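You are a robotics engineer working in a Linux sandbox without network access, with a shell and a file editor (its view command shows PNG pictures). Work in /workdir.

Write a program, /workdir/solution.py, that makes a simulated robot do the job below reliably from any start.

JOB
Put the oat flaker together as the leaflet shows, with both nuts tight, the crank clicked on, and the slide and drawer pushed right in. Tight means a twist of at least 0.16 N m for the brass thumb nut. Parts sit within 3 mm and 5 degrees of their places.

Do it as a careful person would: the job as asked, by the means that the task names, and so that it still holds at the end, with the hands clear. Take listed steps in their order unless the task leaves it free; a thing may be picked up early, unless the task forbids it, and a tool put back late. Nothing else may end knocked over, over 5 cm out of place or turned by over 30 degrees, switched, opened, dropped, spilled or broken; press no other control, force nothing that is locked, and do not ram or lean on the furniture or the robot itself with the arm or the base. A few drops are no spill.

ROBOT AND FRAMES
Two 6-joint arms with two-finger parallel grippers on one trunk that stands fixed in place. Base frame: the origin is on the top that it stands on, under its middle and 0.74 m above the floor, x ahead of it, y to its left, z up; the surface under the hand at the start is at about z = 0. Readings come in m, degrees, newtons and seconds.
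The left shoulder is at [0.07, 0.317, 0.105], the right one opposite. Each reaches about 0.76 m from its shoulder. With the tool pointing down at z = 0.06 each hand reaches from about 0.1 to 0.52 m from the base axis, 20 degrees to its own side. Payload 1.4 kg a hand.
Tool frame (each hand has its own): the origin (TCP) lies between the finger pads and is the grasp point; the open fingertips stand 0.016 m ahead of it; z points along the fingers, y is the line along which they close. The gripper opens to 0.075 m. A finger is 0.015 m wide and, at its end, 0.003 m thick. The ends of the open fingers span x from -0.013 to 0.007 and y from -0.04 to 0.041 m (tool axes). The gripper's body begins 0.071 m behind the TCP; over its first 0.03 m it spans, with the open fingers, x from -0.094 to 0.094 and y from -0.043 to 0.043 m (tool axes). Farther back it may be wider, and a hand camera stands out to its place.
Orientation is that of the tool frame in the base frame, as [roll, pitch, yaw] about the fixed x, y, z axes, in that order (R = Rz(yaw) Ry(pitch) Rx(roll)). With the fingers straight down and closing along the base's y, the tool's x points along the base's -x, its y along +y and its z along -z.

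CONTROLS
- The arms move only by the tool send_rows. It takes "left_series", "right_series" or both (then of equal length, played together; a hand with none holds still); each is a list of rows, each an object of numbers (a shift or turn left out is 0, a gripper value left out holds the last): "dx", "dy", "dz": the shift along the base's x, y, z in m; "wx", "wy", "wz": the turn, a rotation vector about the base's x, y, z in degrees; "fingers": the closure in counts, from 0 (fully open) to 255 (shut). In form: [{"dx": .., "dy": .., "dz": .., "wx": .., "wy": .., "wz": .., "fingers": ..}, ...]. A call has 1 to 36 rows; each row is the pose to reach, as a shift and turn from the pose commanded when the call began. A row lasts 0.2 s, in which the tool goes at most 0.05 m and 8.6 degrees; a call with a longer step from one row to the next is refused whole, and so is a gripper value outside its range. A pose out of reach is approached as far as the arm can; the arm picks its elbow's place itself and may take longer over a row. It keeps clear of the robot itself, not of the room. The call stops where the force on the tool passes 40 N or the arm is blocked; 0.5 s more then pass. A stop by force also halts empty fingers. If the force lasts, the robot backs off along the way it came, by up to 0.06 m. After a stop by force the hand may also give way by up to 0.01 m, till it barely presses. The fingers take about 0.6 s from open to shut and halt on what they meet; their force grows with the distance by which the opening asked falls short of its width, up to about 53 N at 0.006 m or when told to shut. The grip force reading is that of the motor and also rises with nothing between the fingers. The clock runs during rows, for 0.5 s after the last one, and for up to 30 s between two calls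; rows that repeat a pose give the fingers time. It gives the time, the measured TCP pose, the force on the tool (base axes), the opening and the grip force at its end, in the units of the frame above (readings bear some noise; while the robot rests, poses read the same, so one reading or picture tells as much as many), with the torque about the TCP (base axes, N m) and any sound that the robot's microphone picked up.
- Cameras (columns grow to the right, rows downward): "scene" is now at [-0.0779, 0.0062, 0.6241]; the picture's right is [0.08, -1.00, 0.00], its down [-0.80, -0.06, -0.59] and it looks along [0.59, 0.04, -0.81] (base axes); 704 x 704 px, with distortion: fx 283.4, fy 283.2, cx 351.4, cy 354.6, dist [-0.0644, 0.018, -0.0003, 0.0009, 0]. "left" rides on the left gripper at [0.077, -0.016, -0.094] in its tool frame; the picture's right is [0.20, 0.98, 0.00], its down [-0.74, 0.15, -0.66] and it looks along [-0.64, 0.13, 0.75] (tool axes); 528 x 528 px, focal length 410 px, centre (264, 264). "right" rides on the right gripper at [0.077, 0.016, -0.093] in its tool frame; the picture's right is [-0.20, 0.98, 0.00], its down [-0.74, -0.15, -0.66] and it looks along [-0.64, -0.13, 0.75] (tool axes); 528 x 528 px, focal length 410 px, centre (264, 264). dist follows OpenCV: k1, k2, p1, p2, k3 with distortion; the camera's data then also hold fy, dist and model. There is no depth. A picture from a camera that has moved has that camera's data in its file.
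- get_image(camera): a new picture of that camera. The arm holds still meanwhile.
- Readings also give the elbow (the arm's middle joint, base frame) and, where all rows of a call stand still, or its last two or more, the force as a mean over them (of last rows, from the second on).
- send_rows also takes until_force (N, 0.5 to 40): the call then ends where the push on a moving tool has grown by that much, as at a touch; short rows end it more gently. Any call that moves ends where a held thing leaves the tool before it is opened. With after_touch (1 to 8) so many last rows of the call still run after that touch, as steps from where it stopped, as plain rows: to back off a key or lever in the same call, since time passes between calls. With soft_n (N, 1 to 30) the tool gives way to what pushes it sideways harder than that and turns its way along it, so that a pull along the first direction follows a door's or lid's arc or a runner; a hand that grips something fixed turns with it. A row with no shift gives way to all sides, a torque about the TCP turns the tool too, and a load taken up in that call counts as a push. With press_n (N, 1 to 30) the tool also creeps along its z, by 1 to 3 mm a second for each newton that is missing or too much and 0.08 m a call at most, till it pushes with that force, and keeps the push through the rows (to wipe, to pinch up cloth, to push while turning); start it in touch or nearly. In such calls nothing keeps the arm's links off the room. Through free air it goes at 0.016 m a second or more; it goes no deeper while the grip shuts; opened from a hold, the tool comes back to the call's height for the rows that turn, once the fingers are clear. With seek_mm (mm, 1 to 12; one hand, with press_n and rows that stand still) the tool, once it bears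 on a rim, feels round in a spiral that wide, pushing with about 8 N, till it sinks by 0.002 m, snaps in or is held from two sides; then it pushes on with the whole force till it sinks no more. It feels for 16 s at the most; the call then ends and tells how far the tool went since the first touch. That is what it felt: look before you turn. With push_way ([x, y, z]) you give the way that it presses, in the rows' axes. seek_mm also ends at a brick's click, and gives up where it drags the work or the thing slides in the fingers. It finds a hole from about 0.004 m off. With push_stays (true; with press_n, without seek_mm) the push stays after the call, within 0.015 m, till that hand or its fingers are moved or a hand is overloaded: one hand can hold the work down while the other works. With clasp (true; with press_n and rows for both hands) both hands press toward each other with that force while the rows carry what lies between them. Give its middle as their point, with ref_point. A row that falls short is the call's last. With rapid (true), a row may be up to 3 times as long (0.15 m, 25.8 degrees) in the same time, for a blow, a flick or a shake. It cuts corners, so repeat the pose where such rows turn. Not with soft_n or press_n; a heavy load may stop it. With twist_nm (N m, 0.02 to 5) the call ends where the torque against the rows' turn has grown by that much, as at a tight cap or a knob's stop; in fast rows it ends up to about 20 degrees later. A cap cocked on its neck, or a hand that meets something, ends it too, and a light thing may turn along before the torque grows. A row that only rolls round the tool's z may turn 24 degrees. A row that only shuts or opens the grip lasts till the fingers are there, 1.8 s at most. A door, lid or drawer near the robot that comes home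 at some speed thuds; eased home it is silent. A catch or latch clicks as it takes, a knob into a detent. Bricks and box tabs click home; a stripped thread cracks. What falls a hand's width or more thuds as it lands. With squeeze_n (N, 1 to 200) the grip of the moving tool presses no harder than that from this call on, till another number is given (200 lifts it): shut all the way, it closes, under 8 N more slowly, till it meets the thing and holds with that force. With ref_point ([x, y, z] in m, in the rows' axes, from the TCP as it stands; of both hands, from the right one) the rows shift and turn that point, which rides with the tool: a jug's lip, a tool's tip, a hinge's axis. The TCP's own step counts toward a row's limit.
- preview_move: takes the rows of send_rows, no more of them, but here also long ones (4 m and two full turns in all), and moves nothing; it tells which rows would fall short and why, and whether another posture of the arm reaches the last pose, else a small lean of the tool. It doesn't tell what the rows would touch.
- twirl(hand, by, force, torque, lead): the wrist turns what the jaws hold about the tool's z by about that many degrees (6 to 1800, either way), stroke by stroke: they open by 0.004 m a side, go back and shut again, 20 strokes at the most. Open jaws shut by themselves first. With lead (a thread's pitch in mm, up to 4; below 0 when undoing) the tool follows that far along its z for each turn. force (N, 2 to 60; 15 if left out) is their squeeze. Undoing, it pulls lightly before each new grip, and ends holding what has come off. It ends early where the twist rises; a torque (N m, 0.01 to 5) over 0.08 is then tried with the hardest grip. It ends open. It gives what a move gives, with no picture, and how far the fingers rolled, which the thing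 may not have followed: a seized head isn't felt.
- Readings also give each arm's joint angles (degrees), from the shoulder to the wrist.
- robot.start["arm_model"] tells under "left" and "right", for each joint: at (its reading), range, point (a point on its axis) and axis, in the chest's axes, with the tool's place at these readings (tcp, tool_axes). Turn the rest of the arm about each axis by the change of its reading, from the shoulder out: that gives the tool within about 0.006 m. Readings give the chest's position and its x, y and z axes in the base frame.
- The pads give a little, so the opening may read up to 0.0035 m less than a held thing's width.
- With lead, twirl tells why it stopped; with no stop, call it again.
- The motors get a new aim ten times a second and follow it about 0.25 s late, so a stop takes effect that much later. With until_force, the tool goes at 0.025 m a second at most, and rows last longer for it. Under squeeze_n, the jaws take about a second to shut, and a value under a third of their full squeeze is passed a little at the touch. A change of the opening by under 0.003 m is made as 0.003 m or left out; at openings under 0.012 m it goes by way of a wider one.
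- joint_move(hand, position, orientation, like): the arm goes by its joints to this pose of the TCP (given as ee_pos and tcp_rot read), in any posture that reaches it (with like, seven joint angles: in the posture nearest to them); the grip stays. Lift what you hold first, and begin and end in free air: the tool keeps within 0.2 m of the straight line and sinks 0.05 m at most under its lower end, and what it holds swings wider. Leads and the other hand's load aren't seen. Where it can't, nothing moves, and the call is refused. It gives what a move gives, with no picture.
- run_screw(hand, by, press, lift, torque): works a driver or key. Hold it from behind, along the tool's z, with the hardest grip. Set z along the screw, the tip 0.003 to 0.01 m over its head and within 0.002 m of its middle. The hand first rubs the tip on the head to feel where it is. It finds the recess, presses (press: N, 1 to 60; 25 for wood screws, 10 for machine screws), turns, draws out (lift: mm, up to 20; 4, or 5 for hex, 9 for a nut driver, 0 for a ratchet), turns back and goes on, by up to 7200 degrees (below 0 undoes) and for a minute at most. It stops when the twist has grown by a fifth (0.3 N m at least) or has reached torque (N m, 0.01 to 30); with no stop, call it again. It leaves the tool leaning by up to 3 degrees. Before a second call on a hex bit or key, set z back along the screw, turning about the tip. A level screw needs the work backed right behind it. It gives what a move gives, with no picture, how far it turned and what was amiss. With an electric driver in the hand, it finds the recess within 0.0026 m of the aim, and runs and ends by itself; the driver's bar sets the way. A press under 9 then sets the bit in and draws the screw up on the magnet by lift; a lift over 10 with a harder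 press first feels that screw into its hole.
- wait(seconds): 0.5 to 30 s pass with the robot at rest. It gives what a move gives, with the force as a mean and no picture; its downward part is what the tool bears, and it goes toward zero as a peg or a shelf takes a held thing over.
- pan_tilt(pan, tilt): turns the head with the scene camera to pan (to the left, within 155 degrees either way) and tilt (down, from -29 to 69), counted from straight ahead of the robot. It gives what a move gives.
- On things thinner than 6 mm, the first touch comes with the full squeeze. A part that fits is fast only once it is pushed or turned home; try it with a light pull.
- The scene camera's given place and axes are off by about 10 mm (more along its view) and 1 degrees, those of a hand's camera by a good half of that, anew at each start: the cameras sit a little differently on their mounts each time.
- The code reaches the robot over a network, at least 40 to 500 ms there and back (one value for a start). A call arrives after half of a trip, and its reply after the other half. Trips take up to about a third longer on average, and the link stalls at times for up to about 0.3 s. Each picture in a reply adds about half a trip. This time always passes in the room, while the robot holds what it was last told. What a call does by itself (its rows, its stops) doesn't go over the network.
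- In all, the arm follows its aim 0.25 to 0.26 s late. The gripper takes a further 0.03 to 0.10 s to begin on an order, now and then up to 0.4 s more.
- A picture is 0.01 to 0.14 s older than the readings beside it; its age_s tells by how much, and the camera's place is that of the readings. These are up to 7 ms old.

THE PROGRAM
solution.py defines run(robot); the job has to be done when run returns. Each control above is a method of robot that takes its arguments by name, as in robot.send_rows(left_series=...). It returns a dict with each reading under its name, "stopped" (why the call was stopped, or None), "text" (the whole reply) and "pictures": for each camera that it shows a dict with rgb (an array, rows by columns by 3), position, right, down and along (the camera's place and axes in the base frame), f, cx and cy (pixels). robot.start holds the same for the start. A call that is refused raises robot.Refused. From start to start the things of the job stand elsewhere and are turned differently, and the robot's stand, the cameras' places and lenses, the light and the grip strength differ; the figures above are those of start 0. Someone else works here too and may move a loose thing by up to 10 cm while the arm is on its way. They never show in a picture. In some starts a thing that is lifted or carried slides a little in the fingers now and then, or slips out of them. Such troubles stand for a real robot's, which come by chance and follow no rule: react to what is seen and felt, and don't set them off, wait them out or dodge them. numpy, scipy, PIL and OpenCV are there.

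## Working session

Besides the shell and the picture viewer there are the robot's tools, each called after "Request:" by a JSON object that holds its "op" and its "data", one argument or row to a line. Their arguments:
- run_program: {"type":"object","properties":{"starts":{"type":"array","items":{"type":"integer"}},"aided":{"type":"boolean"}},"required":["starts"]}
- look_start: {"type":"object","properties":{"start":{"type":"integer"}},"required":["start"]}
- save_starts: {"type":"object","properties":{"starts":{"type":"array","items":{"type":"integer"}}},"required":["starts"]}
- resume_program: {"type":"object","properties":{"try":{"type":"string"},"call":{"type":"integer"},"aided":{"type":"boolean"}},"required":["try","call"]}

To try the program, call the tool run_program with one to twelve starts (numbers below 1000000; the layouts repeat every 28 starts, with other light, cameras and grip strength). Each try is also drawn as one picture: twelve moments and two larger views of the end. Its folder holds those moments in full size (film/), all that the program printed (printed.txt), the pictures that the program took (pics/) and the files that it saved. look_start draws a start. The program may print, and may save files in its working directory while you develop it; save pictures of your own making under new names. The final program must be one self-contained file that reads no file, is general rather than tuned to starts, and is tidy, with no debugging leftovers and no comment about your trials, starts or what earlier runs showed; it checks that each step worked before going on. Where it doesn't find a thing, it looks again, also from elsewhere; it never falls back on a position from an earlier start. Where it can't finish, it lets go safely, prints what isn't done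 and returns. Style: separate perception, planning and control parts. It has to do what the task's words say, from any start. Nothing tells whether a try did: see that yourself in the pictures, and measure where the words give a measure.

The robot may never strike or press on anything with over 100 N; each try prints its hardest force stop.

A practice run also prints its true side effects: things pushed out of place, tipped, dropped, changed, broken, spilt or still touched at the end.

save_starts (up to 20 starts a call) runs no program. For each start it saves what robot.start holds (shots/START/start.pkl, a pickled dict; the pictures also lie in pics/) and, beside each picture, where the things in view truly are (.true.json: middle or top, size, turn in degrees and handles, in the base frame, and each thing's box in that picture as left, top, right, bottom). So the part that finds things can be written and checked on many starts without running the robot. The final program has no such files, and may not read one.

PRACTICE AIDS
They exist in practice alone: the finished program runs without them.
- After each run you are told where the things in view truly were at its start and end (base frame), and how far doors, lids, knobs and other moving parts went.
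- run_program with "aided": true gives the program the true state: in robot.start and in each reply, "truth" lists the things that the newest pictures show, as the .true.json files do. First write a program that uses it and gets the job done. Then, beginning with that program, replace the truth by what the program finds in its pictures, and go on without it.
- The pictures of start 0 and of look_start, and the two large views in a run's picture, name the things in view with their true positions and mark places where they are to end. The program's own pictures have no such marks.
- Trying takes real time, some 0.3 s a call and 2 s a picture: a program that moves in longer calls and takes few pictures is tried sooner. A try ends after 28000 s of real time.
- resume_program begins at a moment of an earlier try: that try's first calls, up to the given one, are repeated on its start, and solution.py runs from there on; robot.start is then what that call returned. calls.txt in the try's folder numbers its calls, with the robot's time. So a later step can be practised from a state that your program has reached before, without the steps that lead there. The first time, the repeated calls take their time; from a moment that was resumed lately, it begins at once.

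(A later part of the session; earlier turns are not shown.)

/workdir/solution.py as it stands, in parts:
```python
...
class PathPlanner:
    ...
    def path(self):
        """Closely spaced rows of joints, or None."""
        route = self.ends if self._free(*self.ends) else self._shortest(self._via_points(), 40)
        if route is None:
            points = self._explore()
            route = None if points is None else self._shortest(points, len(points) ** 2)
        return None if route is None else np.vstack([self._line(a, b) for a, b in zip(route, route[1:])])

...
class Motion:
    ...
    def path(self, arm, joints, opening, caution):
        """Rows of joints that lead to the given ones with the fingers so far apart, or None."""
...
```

View /workdir/sheet074_end.png

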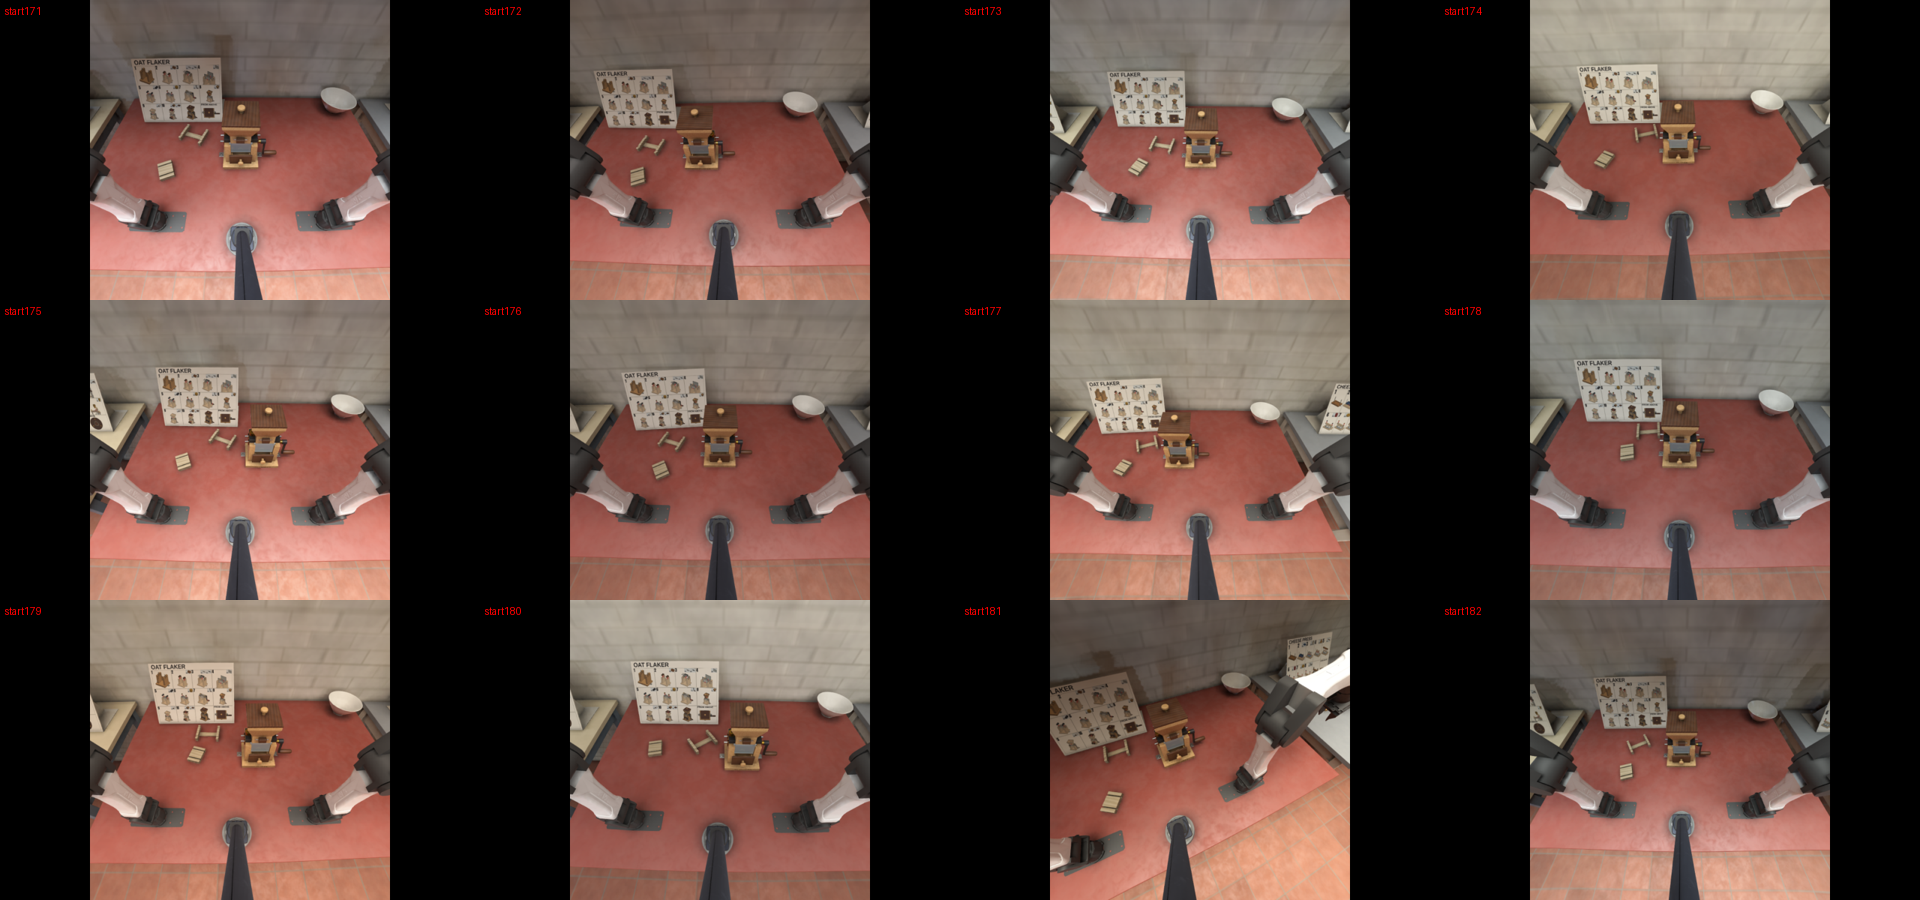

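View /workdir/runs/074_start171/film.png

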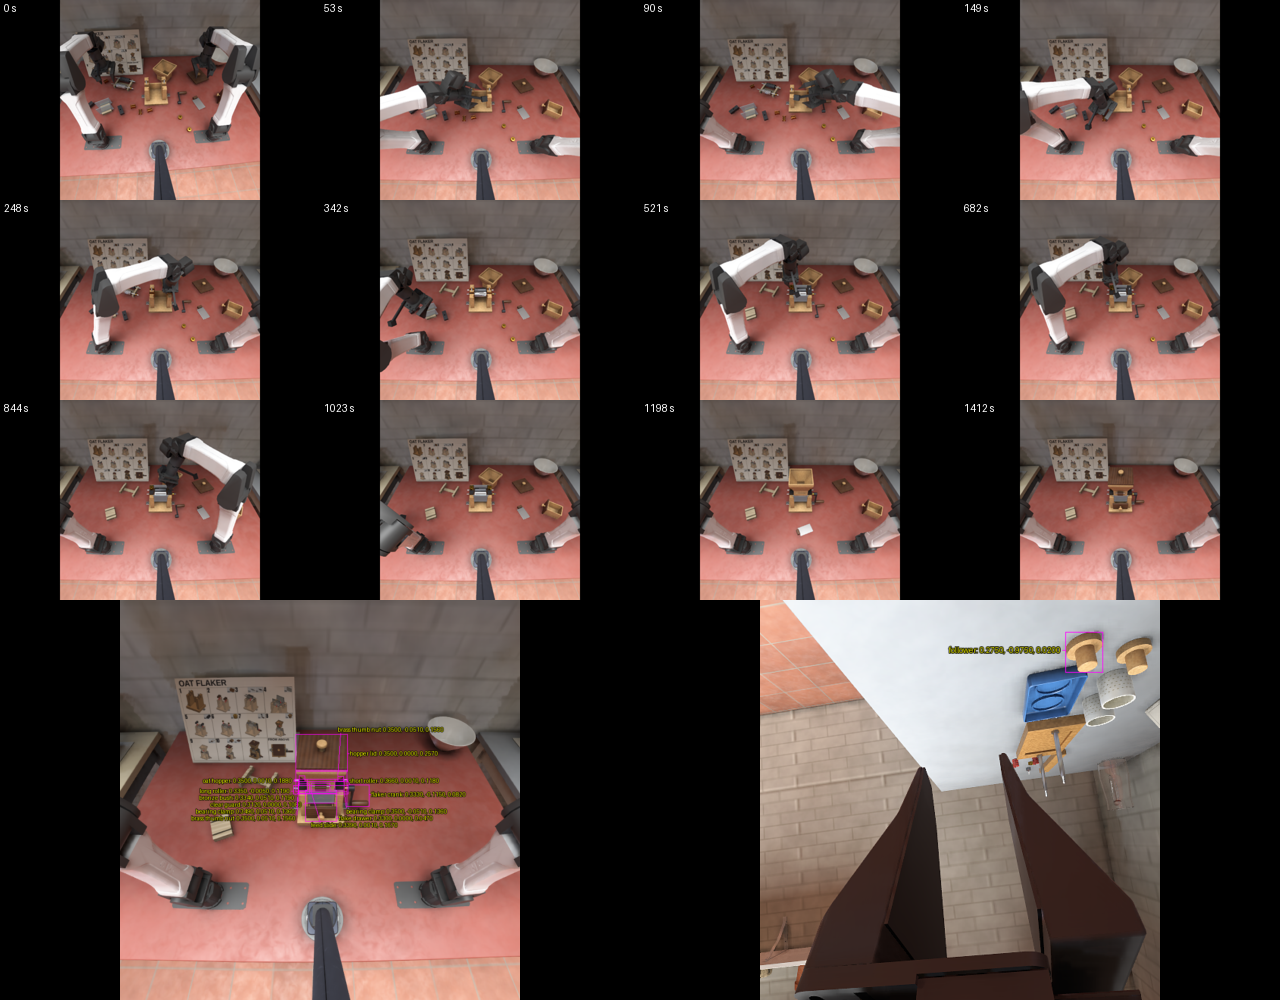

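View /workdir/runs/074_start181/film.png

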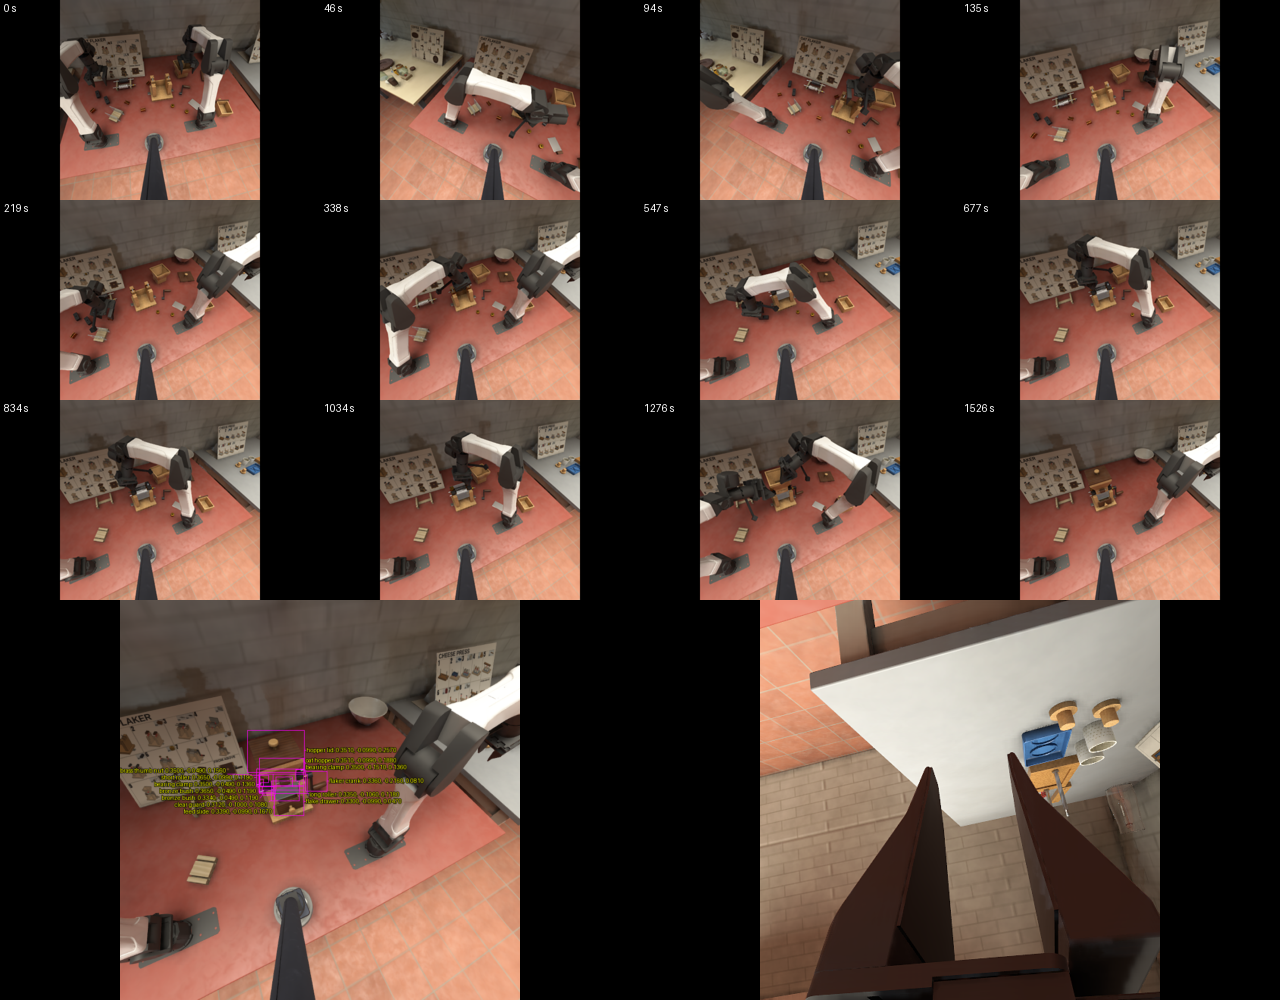

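```bash
cd /workdir && tail -15 runs/074_start181/calls.txt; ls runs/074_start181/film; ls runs/074_start171/pics | wc -l; ls runs/074_start171/pics | head; grep -n "^def \|^class " solution.py | sed -n 1,400p | cut -c1-130
```

```text
871 1506.0 s send_rows
872 1506.1 s get_image
873 1506.3 s get_image
874 1510.3 s send_rows
875 1511.1 s send_rows
876 1511.9 s send_rows
877 1513.3 s send_rows
878 1514.3 s send_rows
879 1514.4 s get_image
880 1514.5 s get_image
881 1515.2 s preview_move
882 1519.8 s send_rows
883 1520.0 s preview_move
884 1525.0 s send_rows
885 1525.8 s joint_move
00_0s.png
01_46s.png
02_94s.png
03_135s.png
04_219s.png
05_338s.png
06_547s.png
07_677s.png
08_834s.png
09_1034s.png
10_1276s.png
11_1526s.png
326
000_left.json
000_left.png
000_right.json
000_right.png
000_scene.json
000_scene.png
012_scene.json
012_scene.png
017_left.json
017_left.png
29:def pose(position=(0, 0, 0), rotation=None):
37:def shift(x=0.0, y=0.0, z=0.0):
41:def turn(axis, degrees):
45:def inverse(T):
49:def apply(T, points):
53:def yaw_of(T):
57:def wrap(angle, period=360.0):
61:def norm(v):
65:def unit(v):
69:def rotation_vector(R):
73:def difference(A, B):
78:def displaced(T, step):
83:def lifted(T, height):
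87:def between(A, B, step=0.01, step_angle=3.0):
102:class Solid:
118:def block(xs, ys, zs, weight=1.0):
122:def ring(axis, middle, radius, level, sides=28):
129:def lathed(axis, middle, profile, weight=1.0, sides=28):
134:def rod(axis, middle, radius, ends, weight=1.0, sides=28):
138:class Shape:
220:def merged(members):
236:def circle(axis, middle, radius, level):
241:def knob(axis, middle, radius, start, end):
247:def frame_shape():
261:def bush_shape():
269:def roller_shape(right_end, *collar):
274:def clamp_shape():
279:def crank_shape():
285:def hopper_shape():
299:def slide_shape():
303:def drawer_shape():
310:def lid_shape():
315:def rest_shape():
320:def leaflet_shape():
339:def hand_shape(opening_mm):
349:def outline_shape(opening_mm):
363:def hand_spheres(opening_mm, camera_y_mm):
378:class Kinematics:
465:def pinches(centre, closing, width, depths, cost=0.0, along=None, leans=range(-180, 180, 10)):
483:def turns(axis, step, period=360):
487:def fingers_fit(shape, grasp, width):
492:def on_table(shape, T):
496:class Kind:
526:def roller_grasps():
531:def round_grasps(height, width, depths):
536:def hopper_grasps():
544:def drawer_grasps():
555:def crank_grasps():
600:class Thing:
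633:def obstacle(place, xs, ys, zs):
637:class World:
700:def camera_pose(data):
705:class Picture:
799:def visible_edges(picture, shape, T, others=()):
810:def edge_lines(picture, shape, T, index):
819:class Matches:
862:class Fit:
894:def nudged(T, step, about=(0, 0, 0)):
899:def slide_search(picture, shape, guesses, window, tolerance=4, others=(), keep=6):
940:def hiding_shapes(world, picture, thing):
954:class Adjustment:
1016:def align(world, picture, *anchors):
1031:def spun(thing, yaw, offset=(0, 0, 0)):
1036:def table_guesses(world, picture, thing, yaws, reach, keep=4):
1057:def find_on_table(world, picture, thing, reach, most=180):
1068:def find_again(world, picture, thing):
1075:def slips(picture, thing, spreads):
1085:def find_in_hand(world, pictures, thing, anchors=()):
1101:def find_in_seat(world, pictures, thing, seat):
1120:def slot_darkness(world, picture, hopper, end):
1137:def find_anyhow(picture, shape, T, spreads, window, count=60):
1150:def camera_on_hand(arm, picture):
1163:class Calibration:
1202:class Cameras:
1243:def disc(radius):
1247:def best_apart(rated, kind, count):
1257:class Stocktaking:
1385:def arm_shape(arm):
1403:def link_points(links):
1413:def placed_points(poses, spheres):
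1417:class Space:
1493:class PathPlanner:
1599:def viewpoints(world, arm, target, distance, elevation, azimuth=None, room=0.02, skip=(), limit=3):
1626:def paced(kin, joints, room):
1637:class Stop:
1664:def table_stop(thing, place):
1669:class Grasping:
1726:def cheapest_moves(graspings, source, targets, halts=(), limit=np.inf, direct=True):
1760:def free_spots(world, thing, count, shunned):
1778:def table_halts(world, thing, poses, shunned=()):
1784:def toppling_poses(thing):
1795:def plan_moves(world, thing, targets):
1805:def plan_removal(world, thing, point):
1812:def blockers(world, thing, targets):
1823:def shoves(world, thing):
1843:def plan_retaking(world, thing, seat):
1849:def has_room(world, thing, stop):
1856:def stops_in_reach(world, thing, stops):
1863:def turning_strokes(world, nut, step=8):
1881:def in_the_way(world, zone, places, but):
1892:def pushing_poses(world, thing, point, stroke, way, most):
1930:class Seat(Stop):
1994:class Axle(Seat):
2014:class Bay(Seat):
2025:def slot_entry(inward, side, tilt, offset, weave):
2035:def corner_entry(inward, sides, tilts, offsets, deep, scales):
2050:def peg_entry(inward, side, tilt, deep):
2057:def straight_entry(inward, deep):
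2061:def thread_entry(inward, deep, angle):
2067:def bush_seats(frame, end, side):
2072:def roller_seats(frame, end, name):
2078:def guard_seats(frame, end):
2084:def block_seats(block):
2090:def clamp_seats(frame, side):
2095:def nut_seats(frame, side):
2100:def crank_seats(frame):
2105:def hopper_seats(frame):
2110:def slide_seats(hopper):
2116:def drawer_seats(frame):
2123:def lid_seats(hopper):
2135:class Trouble(Exception):
2139:class Barred(Trouble):
2143:class Arm:
2322:class Motion:
2410:class Looking(Motion):
2605:class Handling(Looking):
2840:class Fastening(Handling):
2997:class Step:
3010:def leaflet():
3021:class Job(Fastening):
3131:def run(robot):
```

```bash
cd /workdir && cat runs/074_start*/calls.txt | awk '{$1="";$2="";$3="";print}' | sort | uniq -c | sort -rn | head -20; sed -n 2605,2700p solution.py; sed -n 2997,3132p solution.py
```

```text
   6723    send_rows
   2066    get_image
   1595    preview_move
    433    joint_move
     40    pan_tilt
class Handling(Looking):
    """What the two arms can do with one part at a time."""

    def approach(self, thing, plan):
        """Plans till a hand may hover over a thing for the first of the moves; gives those moves, or None."""
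        for _ in range(15):
            moves = plan()
            if moves is None:
                break
            arm, grasp, stop = moves[0][:3]
            tool = thing.pose @ thing.kind.grasps[grasp]
            try:
                self.travel(arm, stop.backed_off(tool), thing.kind.widths[grasp] + 2 * stop.gap, [tool])
            except Barred:
                continue
            return moves
        return None

    def pick(self, thing, move):
        """Takes up the thing on the table that a hand hovers over, by a last look unless it is hidden from there."""
        found = find_again(self.world, self.cameras.of_hand(move.arm), thing)
        if found.count[thing] > 20:
            if found.support[thing] < 0.4:
                move.arm.refused.append((thing.pose @ thing.kind.grasps[move.grasp], 1.0))
                raise Trouble("the %s is no longer where it lay" % thing.kind.name)
            found.accept()
        self.take(thing, move, move.source.way)

    def retake(self, thing, seat):
        """Takes a part out of its seat again."""
        moves = self.approach(thing, lambda: plan_retaking(self.world, thing, seat))
        if moves is None:
            raise Trouble("no hand can get at the %s" % thing.kind.name)
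        self.steady(moves[0].arm, seat.base, thing)
        self.take(thing, moves[0], (seat.out(thing.pose) - seat.out(seat.route[0])) * seat.inward)

    def take(self, thing, move, away):
        arm, kind = move.arm, thing.kind
        grasp, width = kind.grasps[move.grasp], kind.widths[move.grasp]
        if arm.settle(thing.pose @ grasp) or norm(difference(arm.pose, thing.pose @ grasp)[:3]) > 0.006:
            arm.refused.append((thing.pose @ grasp, 4.0))
            arm.line(move.source.backed_off(thing.pose @ grasp))
            raise Trouble("the hand cannot get at the %s" % kind.name)
        arm.fingers(0, squeeze_n=50)
        miss = difference(np.eye(4), inverse(arm.pose) @ thing.pose @ grasp)
        if not -0.004 < arm.opening - width < 0.003:
            arm.refused.append((thing.pose @ grasp, 2.0))
            self.withdraw(arm, move.source)
            raise Trouble("the fingers missed the %s" % kind.name)
        thing.holder, thing.grasp, thing.width, arm.snapped = arm, move.grasp, arm.opening, False
        thing.grip = thing.grasped = displaced(np.eye(4), miss * [1, 0, 1, 0, 1, 0]) @ inverse(grasp)
        arm.weight, arm.centre = WEIGHTS[kind.name], apply(thing.grip, thing.shape.middle)
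        self.lead(thing, between(thing.pose, pose(away) @ thing.pose, 0.012))
        self.sight(thing)

    def withdraw(self, arm, stop):
        arm.weight = 0.0
        arm.fingers(arm.opening + 2 * stop.gap + 0.001)
        arm.line(stop.backed_off(arm.goal))

    def let_go(self, thing, stop):
        arm, thing.place, thing.holder = thing.holder, thing.pose, None
        self.withdraw(arm, stop)

    def carry(self, thing, stop):
        """Takes a held thing to where the route to a stop begins."""
        tools = [place @ inverse(thing.grip) for place in (*stop.route, stop.place)]
        self.travel(thing.holder, tools[0], beyond=tools[1:])

    def put_down(self, thing, stop):
        arm = thing.holder
        self.carry(thing, stop)
        arm.line(lifted(stop.place, -0.002) @ inverse(thing.grip), step=0.01)
        self.let_go(thing, stop)
        thing.place = stop.place
        thing.tumbled = all(stop.place[2, :3] @ lying[2, :3] < 0.99 for lying in thing.kind.lying)

    def fetch(self, thing, seats):
        """Takes a loose thing in a grasp that suits one of the seats; gives that seat.

        A hopper is stood up first, since only then can its front be told from its back.
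        """
        for _ in range(7):
            self.locate(thing)
            targets = [] if thing.kind.name == "hopper" and thing.askew else seats
            moves = self.approach(thing, lambda: plan_moves(self.world, thing, targets))
            if moves is None:
                if not any(self.remove(other, thing.middle) for other in blockers(self.world, thing, targets)):
                    self.shove(thing)
                continue
            self.pick(thing, moves[0])
            if moves[0].target in seats:
                return moves[0].target
            self.put_down(thing, moves[0].target)
        raise Trouble("the %s does not come to lie as needed" % thing.kind.name)

class Step:
    """One part to put in, and how far that has got."""

    def __init__(self, title, name, seats, *details):
        self.title, self.name, self.make_seats, self.details = title, name, seats, details
        self.part = self.seat = None
        self.snapped = self.done = False

    def seats(self, world):
        on_hopper = self.name in ("slide", "lid")
        return self.make_seats(world.named("hopper")[0] if on_hopper else world.frame, *self.details)


def leaflet():
    ends, sides = ((1, "back"), (-1, "front")), ((1, "left"), (-1, "right"))
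    steps = [Step("%s %s bush" % (a, b), "bush", bush_seats, end, side) for end, a in ends for side, b in sides]
    steps += [Step(name, name, roller_seats, end, name) for end, name in ((1, "short roller"), (-1, "long roller"))]
    steps += [Step(word + " guard", "guard", guard_seats, end) for end, word in ends]
    steps += [Step(word + " " + name, name, seats, side) for name, seats in (("clamp", clamp_seats), ("nut", nut_seats))
              for side, word in sides]
    last = {"crank": crank_seats, "hopper": hopper_seats, "slide": slide_seats, "drawer": drawer_seats, "lid": lid_seats}
    return steps + [Step(name, name, seats) for name, seats in last.items()]


class Job(Fastening):
    """Goes through the leaflet."""

    ATTEMPTS = 14
    HANDLES = {"slide": (-15.5, 0, 8), "drawer": (-30.1, 0, 29.8)}

    def __init__(self, robot):
        super().__init__(robot)
        self.steps = leaflet()

    def run(self):
        try:
            self.survey()
            for step in self.steps:
                self.persist(step)
        except Exception as trouble:
            print("Gave up: %s." % trouble)
            print("Not done: %s." % ", ".join(step.title for step in self.steps if not step.done))
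        else:
            print("The flaker is put together.")
        self.stand_clear()

    def persist(self, step):
        """Whatever goes wrong in a step, tries it again from what is then seen and felt."""
        for attempt in range(self.ATTEMPTS):
            if attempt % 4 == 0:
                self.left.refused, self.right.refused = [], []
            try:
                return self.carry_out(step, attempt)
            except Exception:
                if attempt == self.ATTEMPTS - 1:
                    raise

    def carry_out(self, step, attempt):
        """Takes a step on from wherever earlier attempts have left it."""
        seats, held = step.seats(self.world), self.still_held()
        usable = held and held.kind.name == step.name and stops_in_reach(self.world, held, seats)
        if held and (not usable or attempt % 3 == 0):
            held = self.set_aside(held)
        self.find_lost()
        if held:
            self.put_in(step, held, usable[attempt % len(usable)])
        elif step.part not in self.world.things:
            parts = self.loose_parts(step.name)
            thing = parts[attempt // 3 % len(parts)]
            self.clear_way(thing, seats)
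            self.put_in(step, thing, self.fetch(thing, seats))
        elif not self.inspect(step.part, step.seat, out=step.seat.play):
            self.retake(step.part, step.seat)
            self.put_in(step, step.part, step.seat)
        self.make_fast(step)
        self.watcher, step.done = None, True

    def clear_way(self, thing, seats):
        """Moves the loose parts aside that lie where this one is to go."""
        places = [place for seat in seats for place in (seat.home, seat.route[0])]
        for other in in_the_way(self.world, thing.shape, places, thing):
            if not self.remove(other, places[1][:3, 3]):
                self.shove(other)

    def put_in(self, step, thing, seat):
        """Puts a held part into its seat, lets go and sees that it sits there."""
        arm, step.part, thing.fitted = thing.holder, None, False
        try:
            if step.name == "nut":
                self.start_thread(thing, seat)
            else:
                self.enter(thing, seat)
                self.sink(thing, seat)
            if step.name == "crank":
                self.click_on(thing, seat)
        except Trouble:
            if not thing.dropped:
                self.draw_out(thing, seat)
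                raise
            if seat.distance(thing) > seat.depth + 0.005:
                raise
        self.let_go(thing, seat)
        step.part, step.seat, step.snapped, thing.fitted = thing, seat, arm.snapped, True
        if not self.inspect(thing, seat, list(filter(None, (arm, self.watcher))), seat.play):
            raise Trouble("the %s sits badly" % step.name)
        self.watcher = None

    def make_fast(self, step):
        thing, seat = step.part, step.seat
        if step.name == "nut":
            thing.place = seat.out_by(seat.out(thing.place))
            below = next(each for each in self.steps if each.name == "clamp" and each.details == step.details)
            self.clamp_down(thing, seat, below.part, below.seat)
        elif step.name == "crank" and not step.snapped:
            self.press_on(thing, seat)
        elif step.name in self.HANDLES:
            self.push_home(thing, seat, self.HANDLES[step.name])
        if step.name != "hopper":
            thing.place = seat.resting(thing.place)

    def stand_clear(self):
        """Leaves both hands empty and folded away."""
        def empty_hands():
            held = self.still_held()
            if held:
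                self.set_aside(held)

        for action in (empty_hands, lambda: self.park(self.left), lambda: self.park(self.right)):
            try:
                action()
            except Exception as trouble:
                print("Could not stand clear: %s." % trouble)


def run(robot):
    Job(robot).run()
```

```bash
cd /workdir && for d in runs/074_start*; do echo $d scene=$(ls $d/pics/*_scene.png | wc -l) left=$(ls $d/pics/*_left.png | wc -l) right=$(ls $d/pics/*_right.png | wc -l) t=$(tail -1 $d/calls.txt | awk '{print $2}'); done; awk '$2>1130 && $2<1260' runs/074_start171/calls.txt | tr '\n' ';' | cut -c1-3000; ls runs/074_start171/pics/*.png | sed 's/.*\///' | tr '\n' ' '
```

```text
runs/074_start171 scene=4 left=104 right=55 t=1412.0
runs/074_start172 scene=4 left=115 right=54 t=1414.1
runs/074_start173 scene=4 left=105 right=65 t=1529.4
runs/074_start174 scene=7 left=102 right=71 t=1684.3
runs/074_start175 scene=5 left=75 right=104 t=1830.4
runs/074_start176 scene=3 left=91 right=63 t=1321.5
runs/074_start177 scene=3 left=124 right=51 t=1701.3
runs/074_start178 scene=4 left=91 right=87 t=1752.1
runs/074_start179 scene=5 left=67 right=108 t=1512.8
runs/074_start180 scene=4 left=87 right=104 t=1635.7
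runs/074_start181 scene=6 left=76 right=84 t=1525.8
runs/074_start182 scene=3 left=97 right=70 t=1430.2
643 1134.3 s send_rows;644 1134.4 s get_image;645 1136.7 s send_rows;646 1137.8 s send_rows;647 1139.0 s send_rows;648 1139.1 s get_image;649 1139.5 s preview_move;650 1142.0 s send_rows;651 1142.4 s preview_move;652 1147.0 s send_rows;653 1147.8 s joint_move;654 1148.0 s get_image;655 1148.2 s preview_move;656 1148.3 s get_image;657 1148.5 s get_image;658 1150.4 s send_rows;659 1150.5 s get_image;660 1150.8 s get_image;661 1152.9 s send_rows;662 1153.7 s send_rows;663 1154.6 s send_rows;664 1155.9 s send_rows;665 1157.0 s send_rows;666 1157.1 s get_image;667 1157.3 s get_image;668 1159.8 s preview_move;669 1164.2 s send_rows;670 1164.5 s preview_move;671 1165.7 s send_rows;672 1168.3 s send_rows;673 1169.2 s joint_move;674 1169.3 s get_image;675 1170.4 s preview_move;676 1171.4 s send_rows;677 1173.0 s send_rows;678 1173.1 s get_image;679 1175.5 s send_rows;680 1176.5 s send_rows;681 1177.8 s send_rows;682 1177.9 s get_image;683 1180.0 s preview_move;684 1183.9 s send_rows;685 1185.3 s send_rows;686 1186.8 s send_rows;687 1187.8 s send_rows;688 1188.0 s preview_move;689 1189.0 s send_rows;690 1190.2 s send_rows;691 1191.1 s joint_move;692 1191.2 s get_image;693 1192.6 s preview_move;694 1198.5 s send_rows;695 1199.4 s preview_move;696 1200.4 s send_rows;697 1205.9 s send_rows;698 1206.0 s get_image;699 1207.9 s send_rows;700 1209.0 s send_rows;701 1210.2 s send_rows;702 1210.3 s get_image;703 1210.7 s preview_move;704 1214.1 s send_rows;705 1214.9 s preview_move;706 1219.3 s send_rows;707 1219.5 s get_image;708 1219.7 s preview_move;709 1219.8 s get_image;710 1220.0 s get_image;711 1221.9 s send_rows;712 1222.0 s get_image;713 1222.2 s get_image;714 1226.2 s send_rows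;715 1228.4 s send_rows;716 1230.5 s send_rows;717 1232.7 s send_rows;718 1233.5 s send_rows;719 1234.9 s send_rows;720 1235.9 s send_rows;721 1236.0 s get_image;722 1236.2 s get_image;723 1241.7 s preview_move;724 1246.7 s send_rows;725 1247.5 s joint_move;726 1247.8 s preview_move;727 1249.0 s send_rows;728 1252.3 s send_rows;729 1252.4 s get_image;730 1254.0 s send_rows;731 1259.5 s send_rows;
000_left.png 000_right.png 000_scene.png 012_scene.png 017_left.png 018_left.png 021_left.png 025_left.png 028_left.png 032_left.png 035_left.png 039_left.png 047_right.png 048_right.png 051_right.png 055_right.png 058_right.png 062_right.png 066_right.png 070_right.png 078_scene.png 084_left.png 089_left.png 093_left.png 098_left.png 100_left.png 107_left.png 113_left.png 121_right.png 125_right.png 129_right.png 131_right.png 138_right.png 145_left.png 149_left.png 153_left.png 158_left.png 160_left.png 167_left.png 172_left.png 176_left.png 181_left.png 184_left.png 186_left.png 194_left.png 199_left.png 202_left.png 207_left.png 211_left.png 215_left.png 217_left.png 226_left.png 231_left.png 235_left.png 239_left.png 243_left.png 245_left.png 258_left.png 263_left.png 267_left.png 271_left.png 275_left.png 278_left.png 280_left.png 287_left.png 292_left.png 296_left.png 301_left.png 304_left.png 306_left.png 312_left.png 318_left.png 322_left.png 326_left.png 329_left.png 331_left.png 338_left.png 343_left.png 347_left.png 351_left.png 354_left.png 357_left.png 363_left.png 370_right.png 377_left.png 381_left.png 384_left.png 386_left.png 392_left.png 397_left.png 471_left.png 477_right.png 486_left.png 490_left.png 494_left.png 496_left.png 501_left.png 508_right.png 586_right.png 592_right.png 598_left.png 605_scene.png 608_right.png 615_left.png 619_left.png 629_left.png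 634_left.png 638_left.png 649_right.png 653_right.png 657_right.png 661_right.png 664_right.png 668_right.png 682_right.png 687_right.png 693_left.png 700_right.png 704_right.png 710_left.png 712_right.png 713_left.png 715_right.png 716_left.png 722_right.png 723_left.png 730_right.png 734_right.png 738_right.png 748_right.png 755_left.png 759_left.png 764_right.png 766_left.png 767_right.png 769_left.png 770_right.png 778_left.png 779_right.png 786_right.png 799_right.png 802_right.png 806_right.png 810_right.png 816_left.png 818_right.png 819_left.png 821_right.png 822_left.png 828_right.png 829_left.png 837_left.png 849_left.png 855_right.png 859_right.png 863_right.png 869_left.png 871_right.png 872_left.png 874_right.png 875_left.png 882_right.png 883_left.png 
```

```bash
cd /workdir && grep -n "def find_lost" -A28 solution.py; grep -n "def sight" -A32 solution.py; grep -n "def locate" -A30 solution.py; python3 -c "
from PIL import Image, ImageDraw
import glob, os
rows=[]
for d in sorted(glob.glob('runs/074_start*')):
    ps=sorted(glob.glob(d+'/pics/*.png'))
    for i,p in enumerate(ps):
        n=int(os.path.basename(p).split('_')[0])
        if 'scene' in p and n>125:
            rows.append((d[-3:],ps[i-3:i+3]))
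print(len(rows))
S=320
for k in range(0,len(rows),5):
    part=rows[k:k+5]
    s=Image.new('RGB',(S*6,S*len(part)))
    for r,(st,ps) in enumerate(part):
        for c,p in enumerate(ps):
            im=Image.open(p).convert('RGB')
            if 'scene' in p: im=im.crop((130,150,570,590))
            im=im.resize((S,S))
            ImageDraw.Draw(im).text((4,4),st+' '+os.path.basename(p),fill=(255,255,0))
            s.paste(im,(c*S,r*S))
    s.save('sheet074_extra%d.png'%(k//5))
    print(k//5,[(st,os.path.basename(ps[3])) for st,ps in part])
"
```

```text
2799:    def find_lost(self):
2800-        while self.world.lost:
2801-            thing = self.world.lost.pop()
2802-            self.search(thing.kind, thing.middle)
2803-
2804-    def set_aside(self, thing):
2805-        """Puts a held thing down on the table; a guard, which would not stand there, goes back into its block."""
2806-        if thing.kind.name == "guard":
2807-            stops = [seat for block in self.world.named("guard block") for seat in block_seats(block)
2808-                     if not self.world.taken(apply(seat.home, thing.shape.middle), thing)]
2809-        else:
2810-            stops = table_halts(self.world, thing, thing.kind.lying)
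2811-        for stop in stops_in_reach(self.world, thing, stops)[:8]:
2812-            try:
2813-                return self.put_down(thing, stop) if stop.mouth is None else self.put_back(thing, stop)
2814-            except Barred:
2815-                continue
2816-        raise Trouble("there is no room to put the %s down" % thing.kind.name)
2817-
2818-    def put_back(self, thing, seat):
2819-        self.enter(thing, seat)
2820-        self.sink(thing, seat)
2821-        self.let_go(thing, seat)
2822-        thing.place, self.watcher = seat.home, None
2823-
2824-    def loose_parts(self, name):
2825-        """The loose parts of a kind, the nearest to the frame first."""
2826-        stand = KINDS.get(STOOD.get(name))
2827-        if stand and not self.world.named(STANDS[stand.name][0][0]) and (self.world.named(stand.name) or self.search(stand)):
2541:    def sight(self, thing, *anchors):
2542-        """Fixes where a held thing is in the hand, and where the hand is against the anchors."""
2543-        pictures = [self.cameras.of_hand(arm) for arm in (thing.holder, self.watcher) if arm]
2544-        seen = find_in_hand(self.world, pictures, thing, anchors)
2545-        return seen.support[thing]
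2546-
2547-    def look_at_seat(self, arm, seat, point, farther=1.0):
2548-        """A picture of a point at a seat, from the side of the flaker that the arm is on; or None."""
2549-        distance, elevation, azimuth = seat.view or (0.17, 35, 55)
2550-        azimuth = yaw_of(self.world.frame.place) + (azimuth if arm is self.right else -azimuth)
2551-        near = [thing for thing in self.world.things if thing.distance(point[None])[0] < 0.025]
2552-        picture = self.look(arm, point, farther * distance, elevation, azimuth, near)
2553-        if picture is not None:
2554-            align(self.world, picture, seat.base)
2555-        return picture
2556-
2557-    def watch(self, thing, seat):
2558-        """Has the free hand look on as a held part goes into its seat, from where it is not in the way."""
2559-        arm, self.watcher = thing.holder, self.world.other(thing.holder)
2560-        tools = [place @ inverse(thing.grip) for place in (*map(seat.at, seat.entry), seat.place)]
2561-        rows = arm.joints_for(tools + [seat.backed_off(tools[-1])])
2562-        for farther in (1.0, 1.3, 1.6):
2563-            if self.look_at_seat(self.watcher, seat, seat.mouth - 0.005 * seat.inward, farther) and arm.allows(rows):
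2564-                return
2565-        self.watcher = None
2566-        self.park(self.world.other(arm))
2567-
2568-    def examine(self, thing, seat, arms=(), out=0.0):
2569-        """Whether a part sits well, as seen by these arms from where they are or else from the side; None if unseen."""
2570-        def views():
2571-            if arms:
2572-                yield [self.cameras.of_hand(arm) for arm in arms]
2573-            self.watcher = None
2481:    def locate(self, thing, reach=0.03, most=180):
2482-        """Looks at a loose thing from nearby, and fixes its pose and those of its neighbours."""
2483-        for arm in self.nearer_arms(thing.middle):
2484-            picture = self.look(arm, thing.middle, 0.14 + 1.5 * thing.shape.radius, 50, skip=[thing])
2485-            found = picture and find_on_table(self.world, picture, thing, reach + 0.015 * thing.tumbled, most)
2486-            if found and found.support[thing] > (0.42 if thing.kind.name in STANDS else 0.5) and found.count[thing] > 60:
2487-                found.accept()
2488-                thing.tumbled = False
2489-                self.refresh_near(picture, thing)
2490-                if thing.kind.name != "hopper" or thing.askew or self.find_slot(thing, picture):
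2491-                    return
2492-        self.world.lose(thing)
2493-        raise Trouble("the %s is not where it lay" % thing.kind.name)
2494-
2495-    def find_slot(self, hopper, picture):
2496-        """Settles at which end the hopper has its slot; but for that it looks the same both ways round."""
2497-        views = [(arm, end) for arm in self.nearer_arms(hopper.middle) for end in BOTH]
2498-        views.sort(key=lambda view: view[1] * hopper.place[:3, 0] @ unit(hopper.middle - view[0].kin.mount[:3, 3]))
2499-        while True:
2500-            for end in BOTH * (picture is not None):
2501-                darkness = slot_darkness(self.world, picture, hopper, end)
2502-                if darkness is not None and not 0.1 < darkness < 0.25:
2503-                    if (darkness > 0.1) == (end > 0):
2504-                        hopper.place = hopper.place @ turn(Z, 180)
2505-                    return True
2506-            if not views:
2507-                return False
2508-            arm, end = views.pop(0)
2509-            slot = apply(hopper.place, [0.048 * end, 0, 0.022])
2510-            picture = self.look(arm, slot, 0.2, 30, yaw_of(hopper.place) + 90 * (1 + end))
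2511-            if picture is not None:
8
0 [('171', '605_scene.png'), ('172', '339_scene.png'), ('173', '356_scene.png'), ('174', '157_scene.png'), ('174', '840_scene.png')]
1 [('179', '851_scene.png'), ('179', '870_scene.png'), ('180', '167_scene.png')]
```

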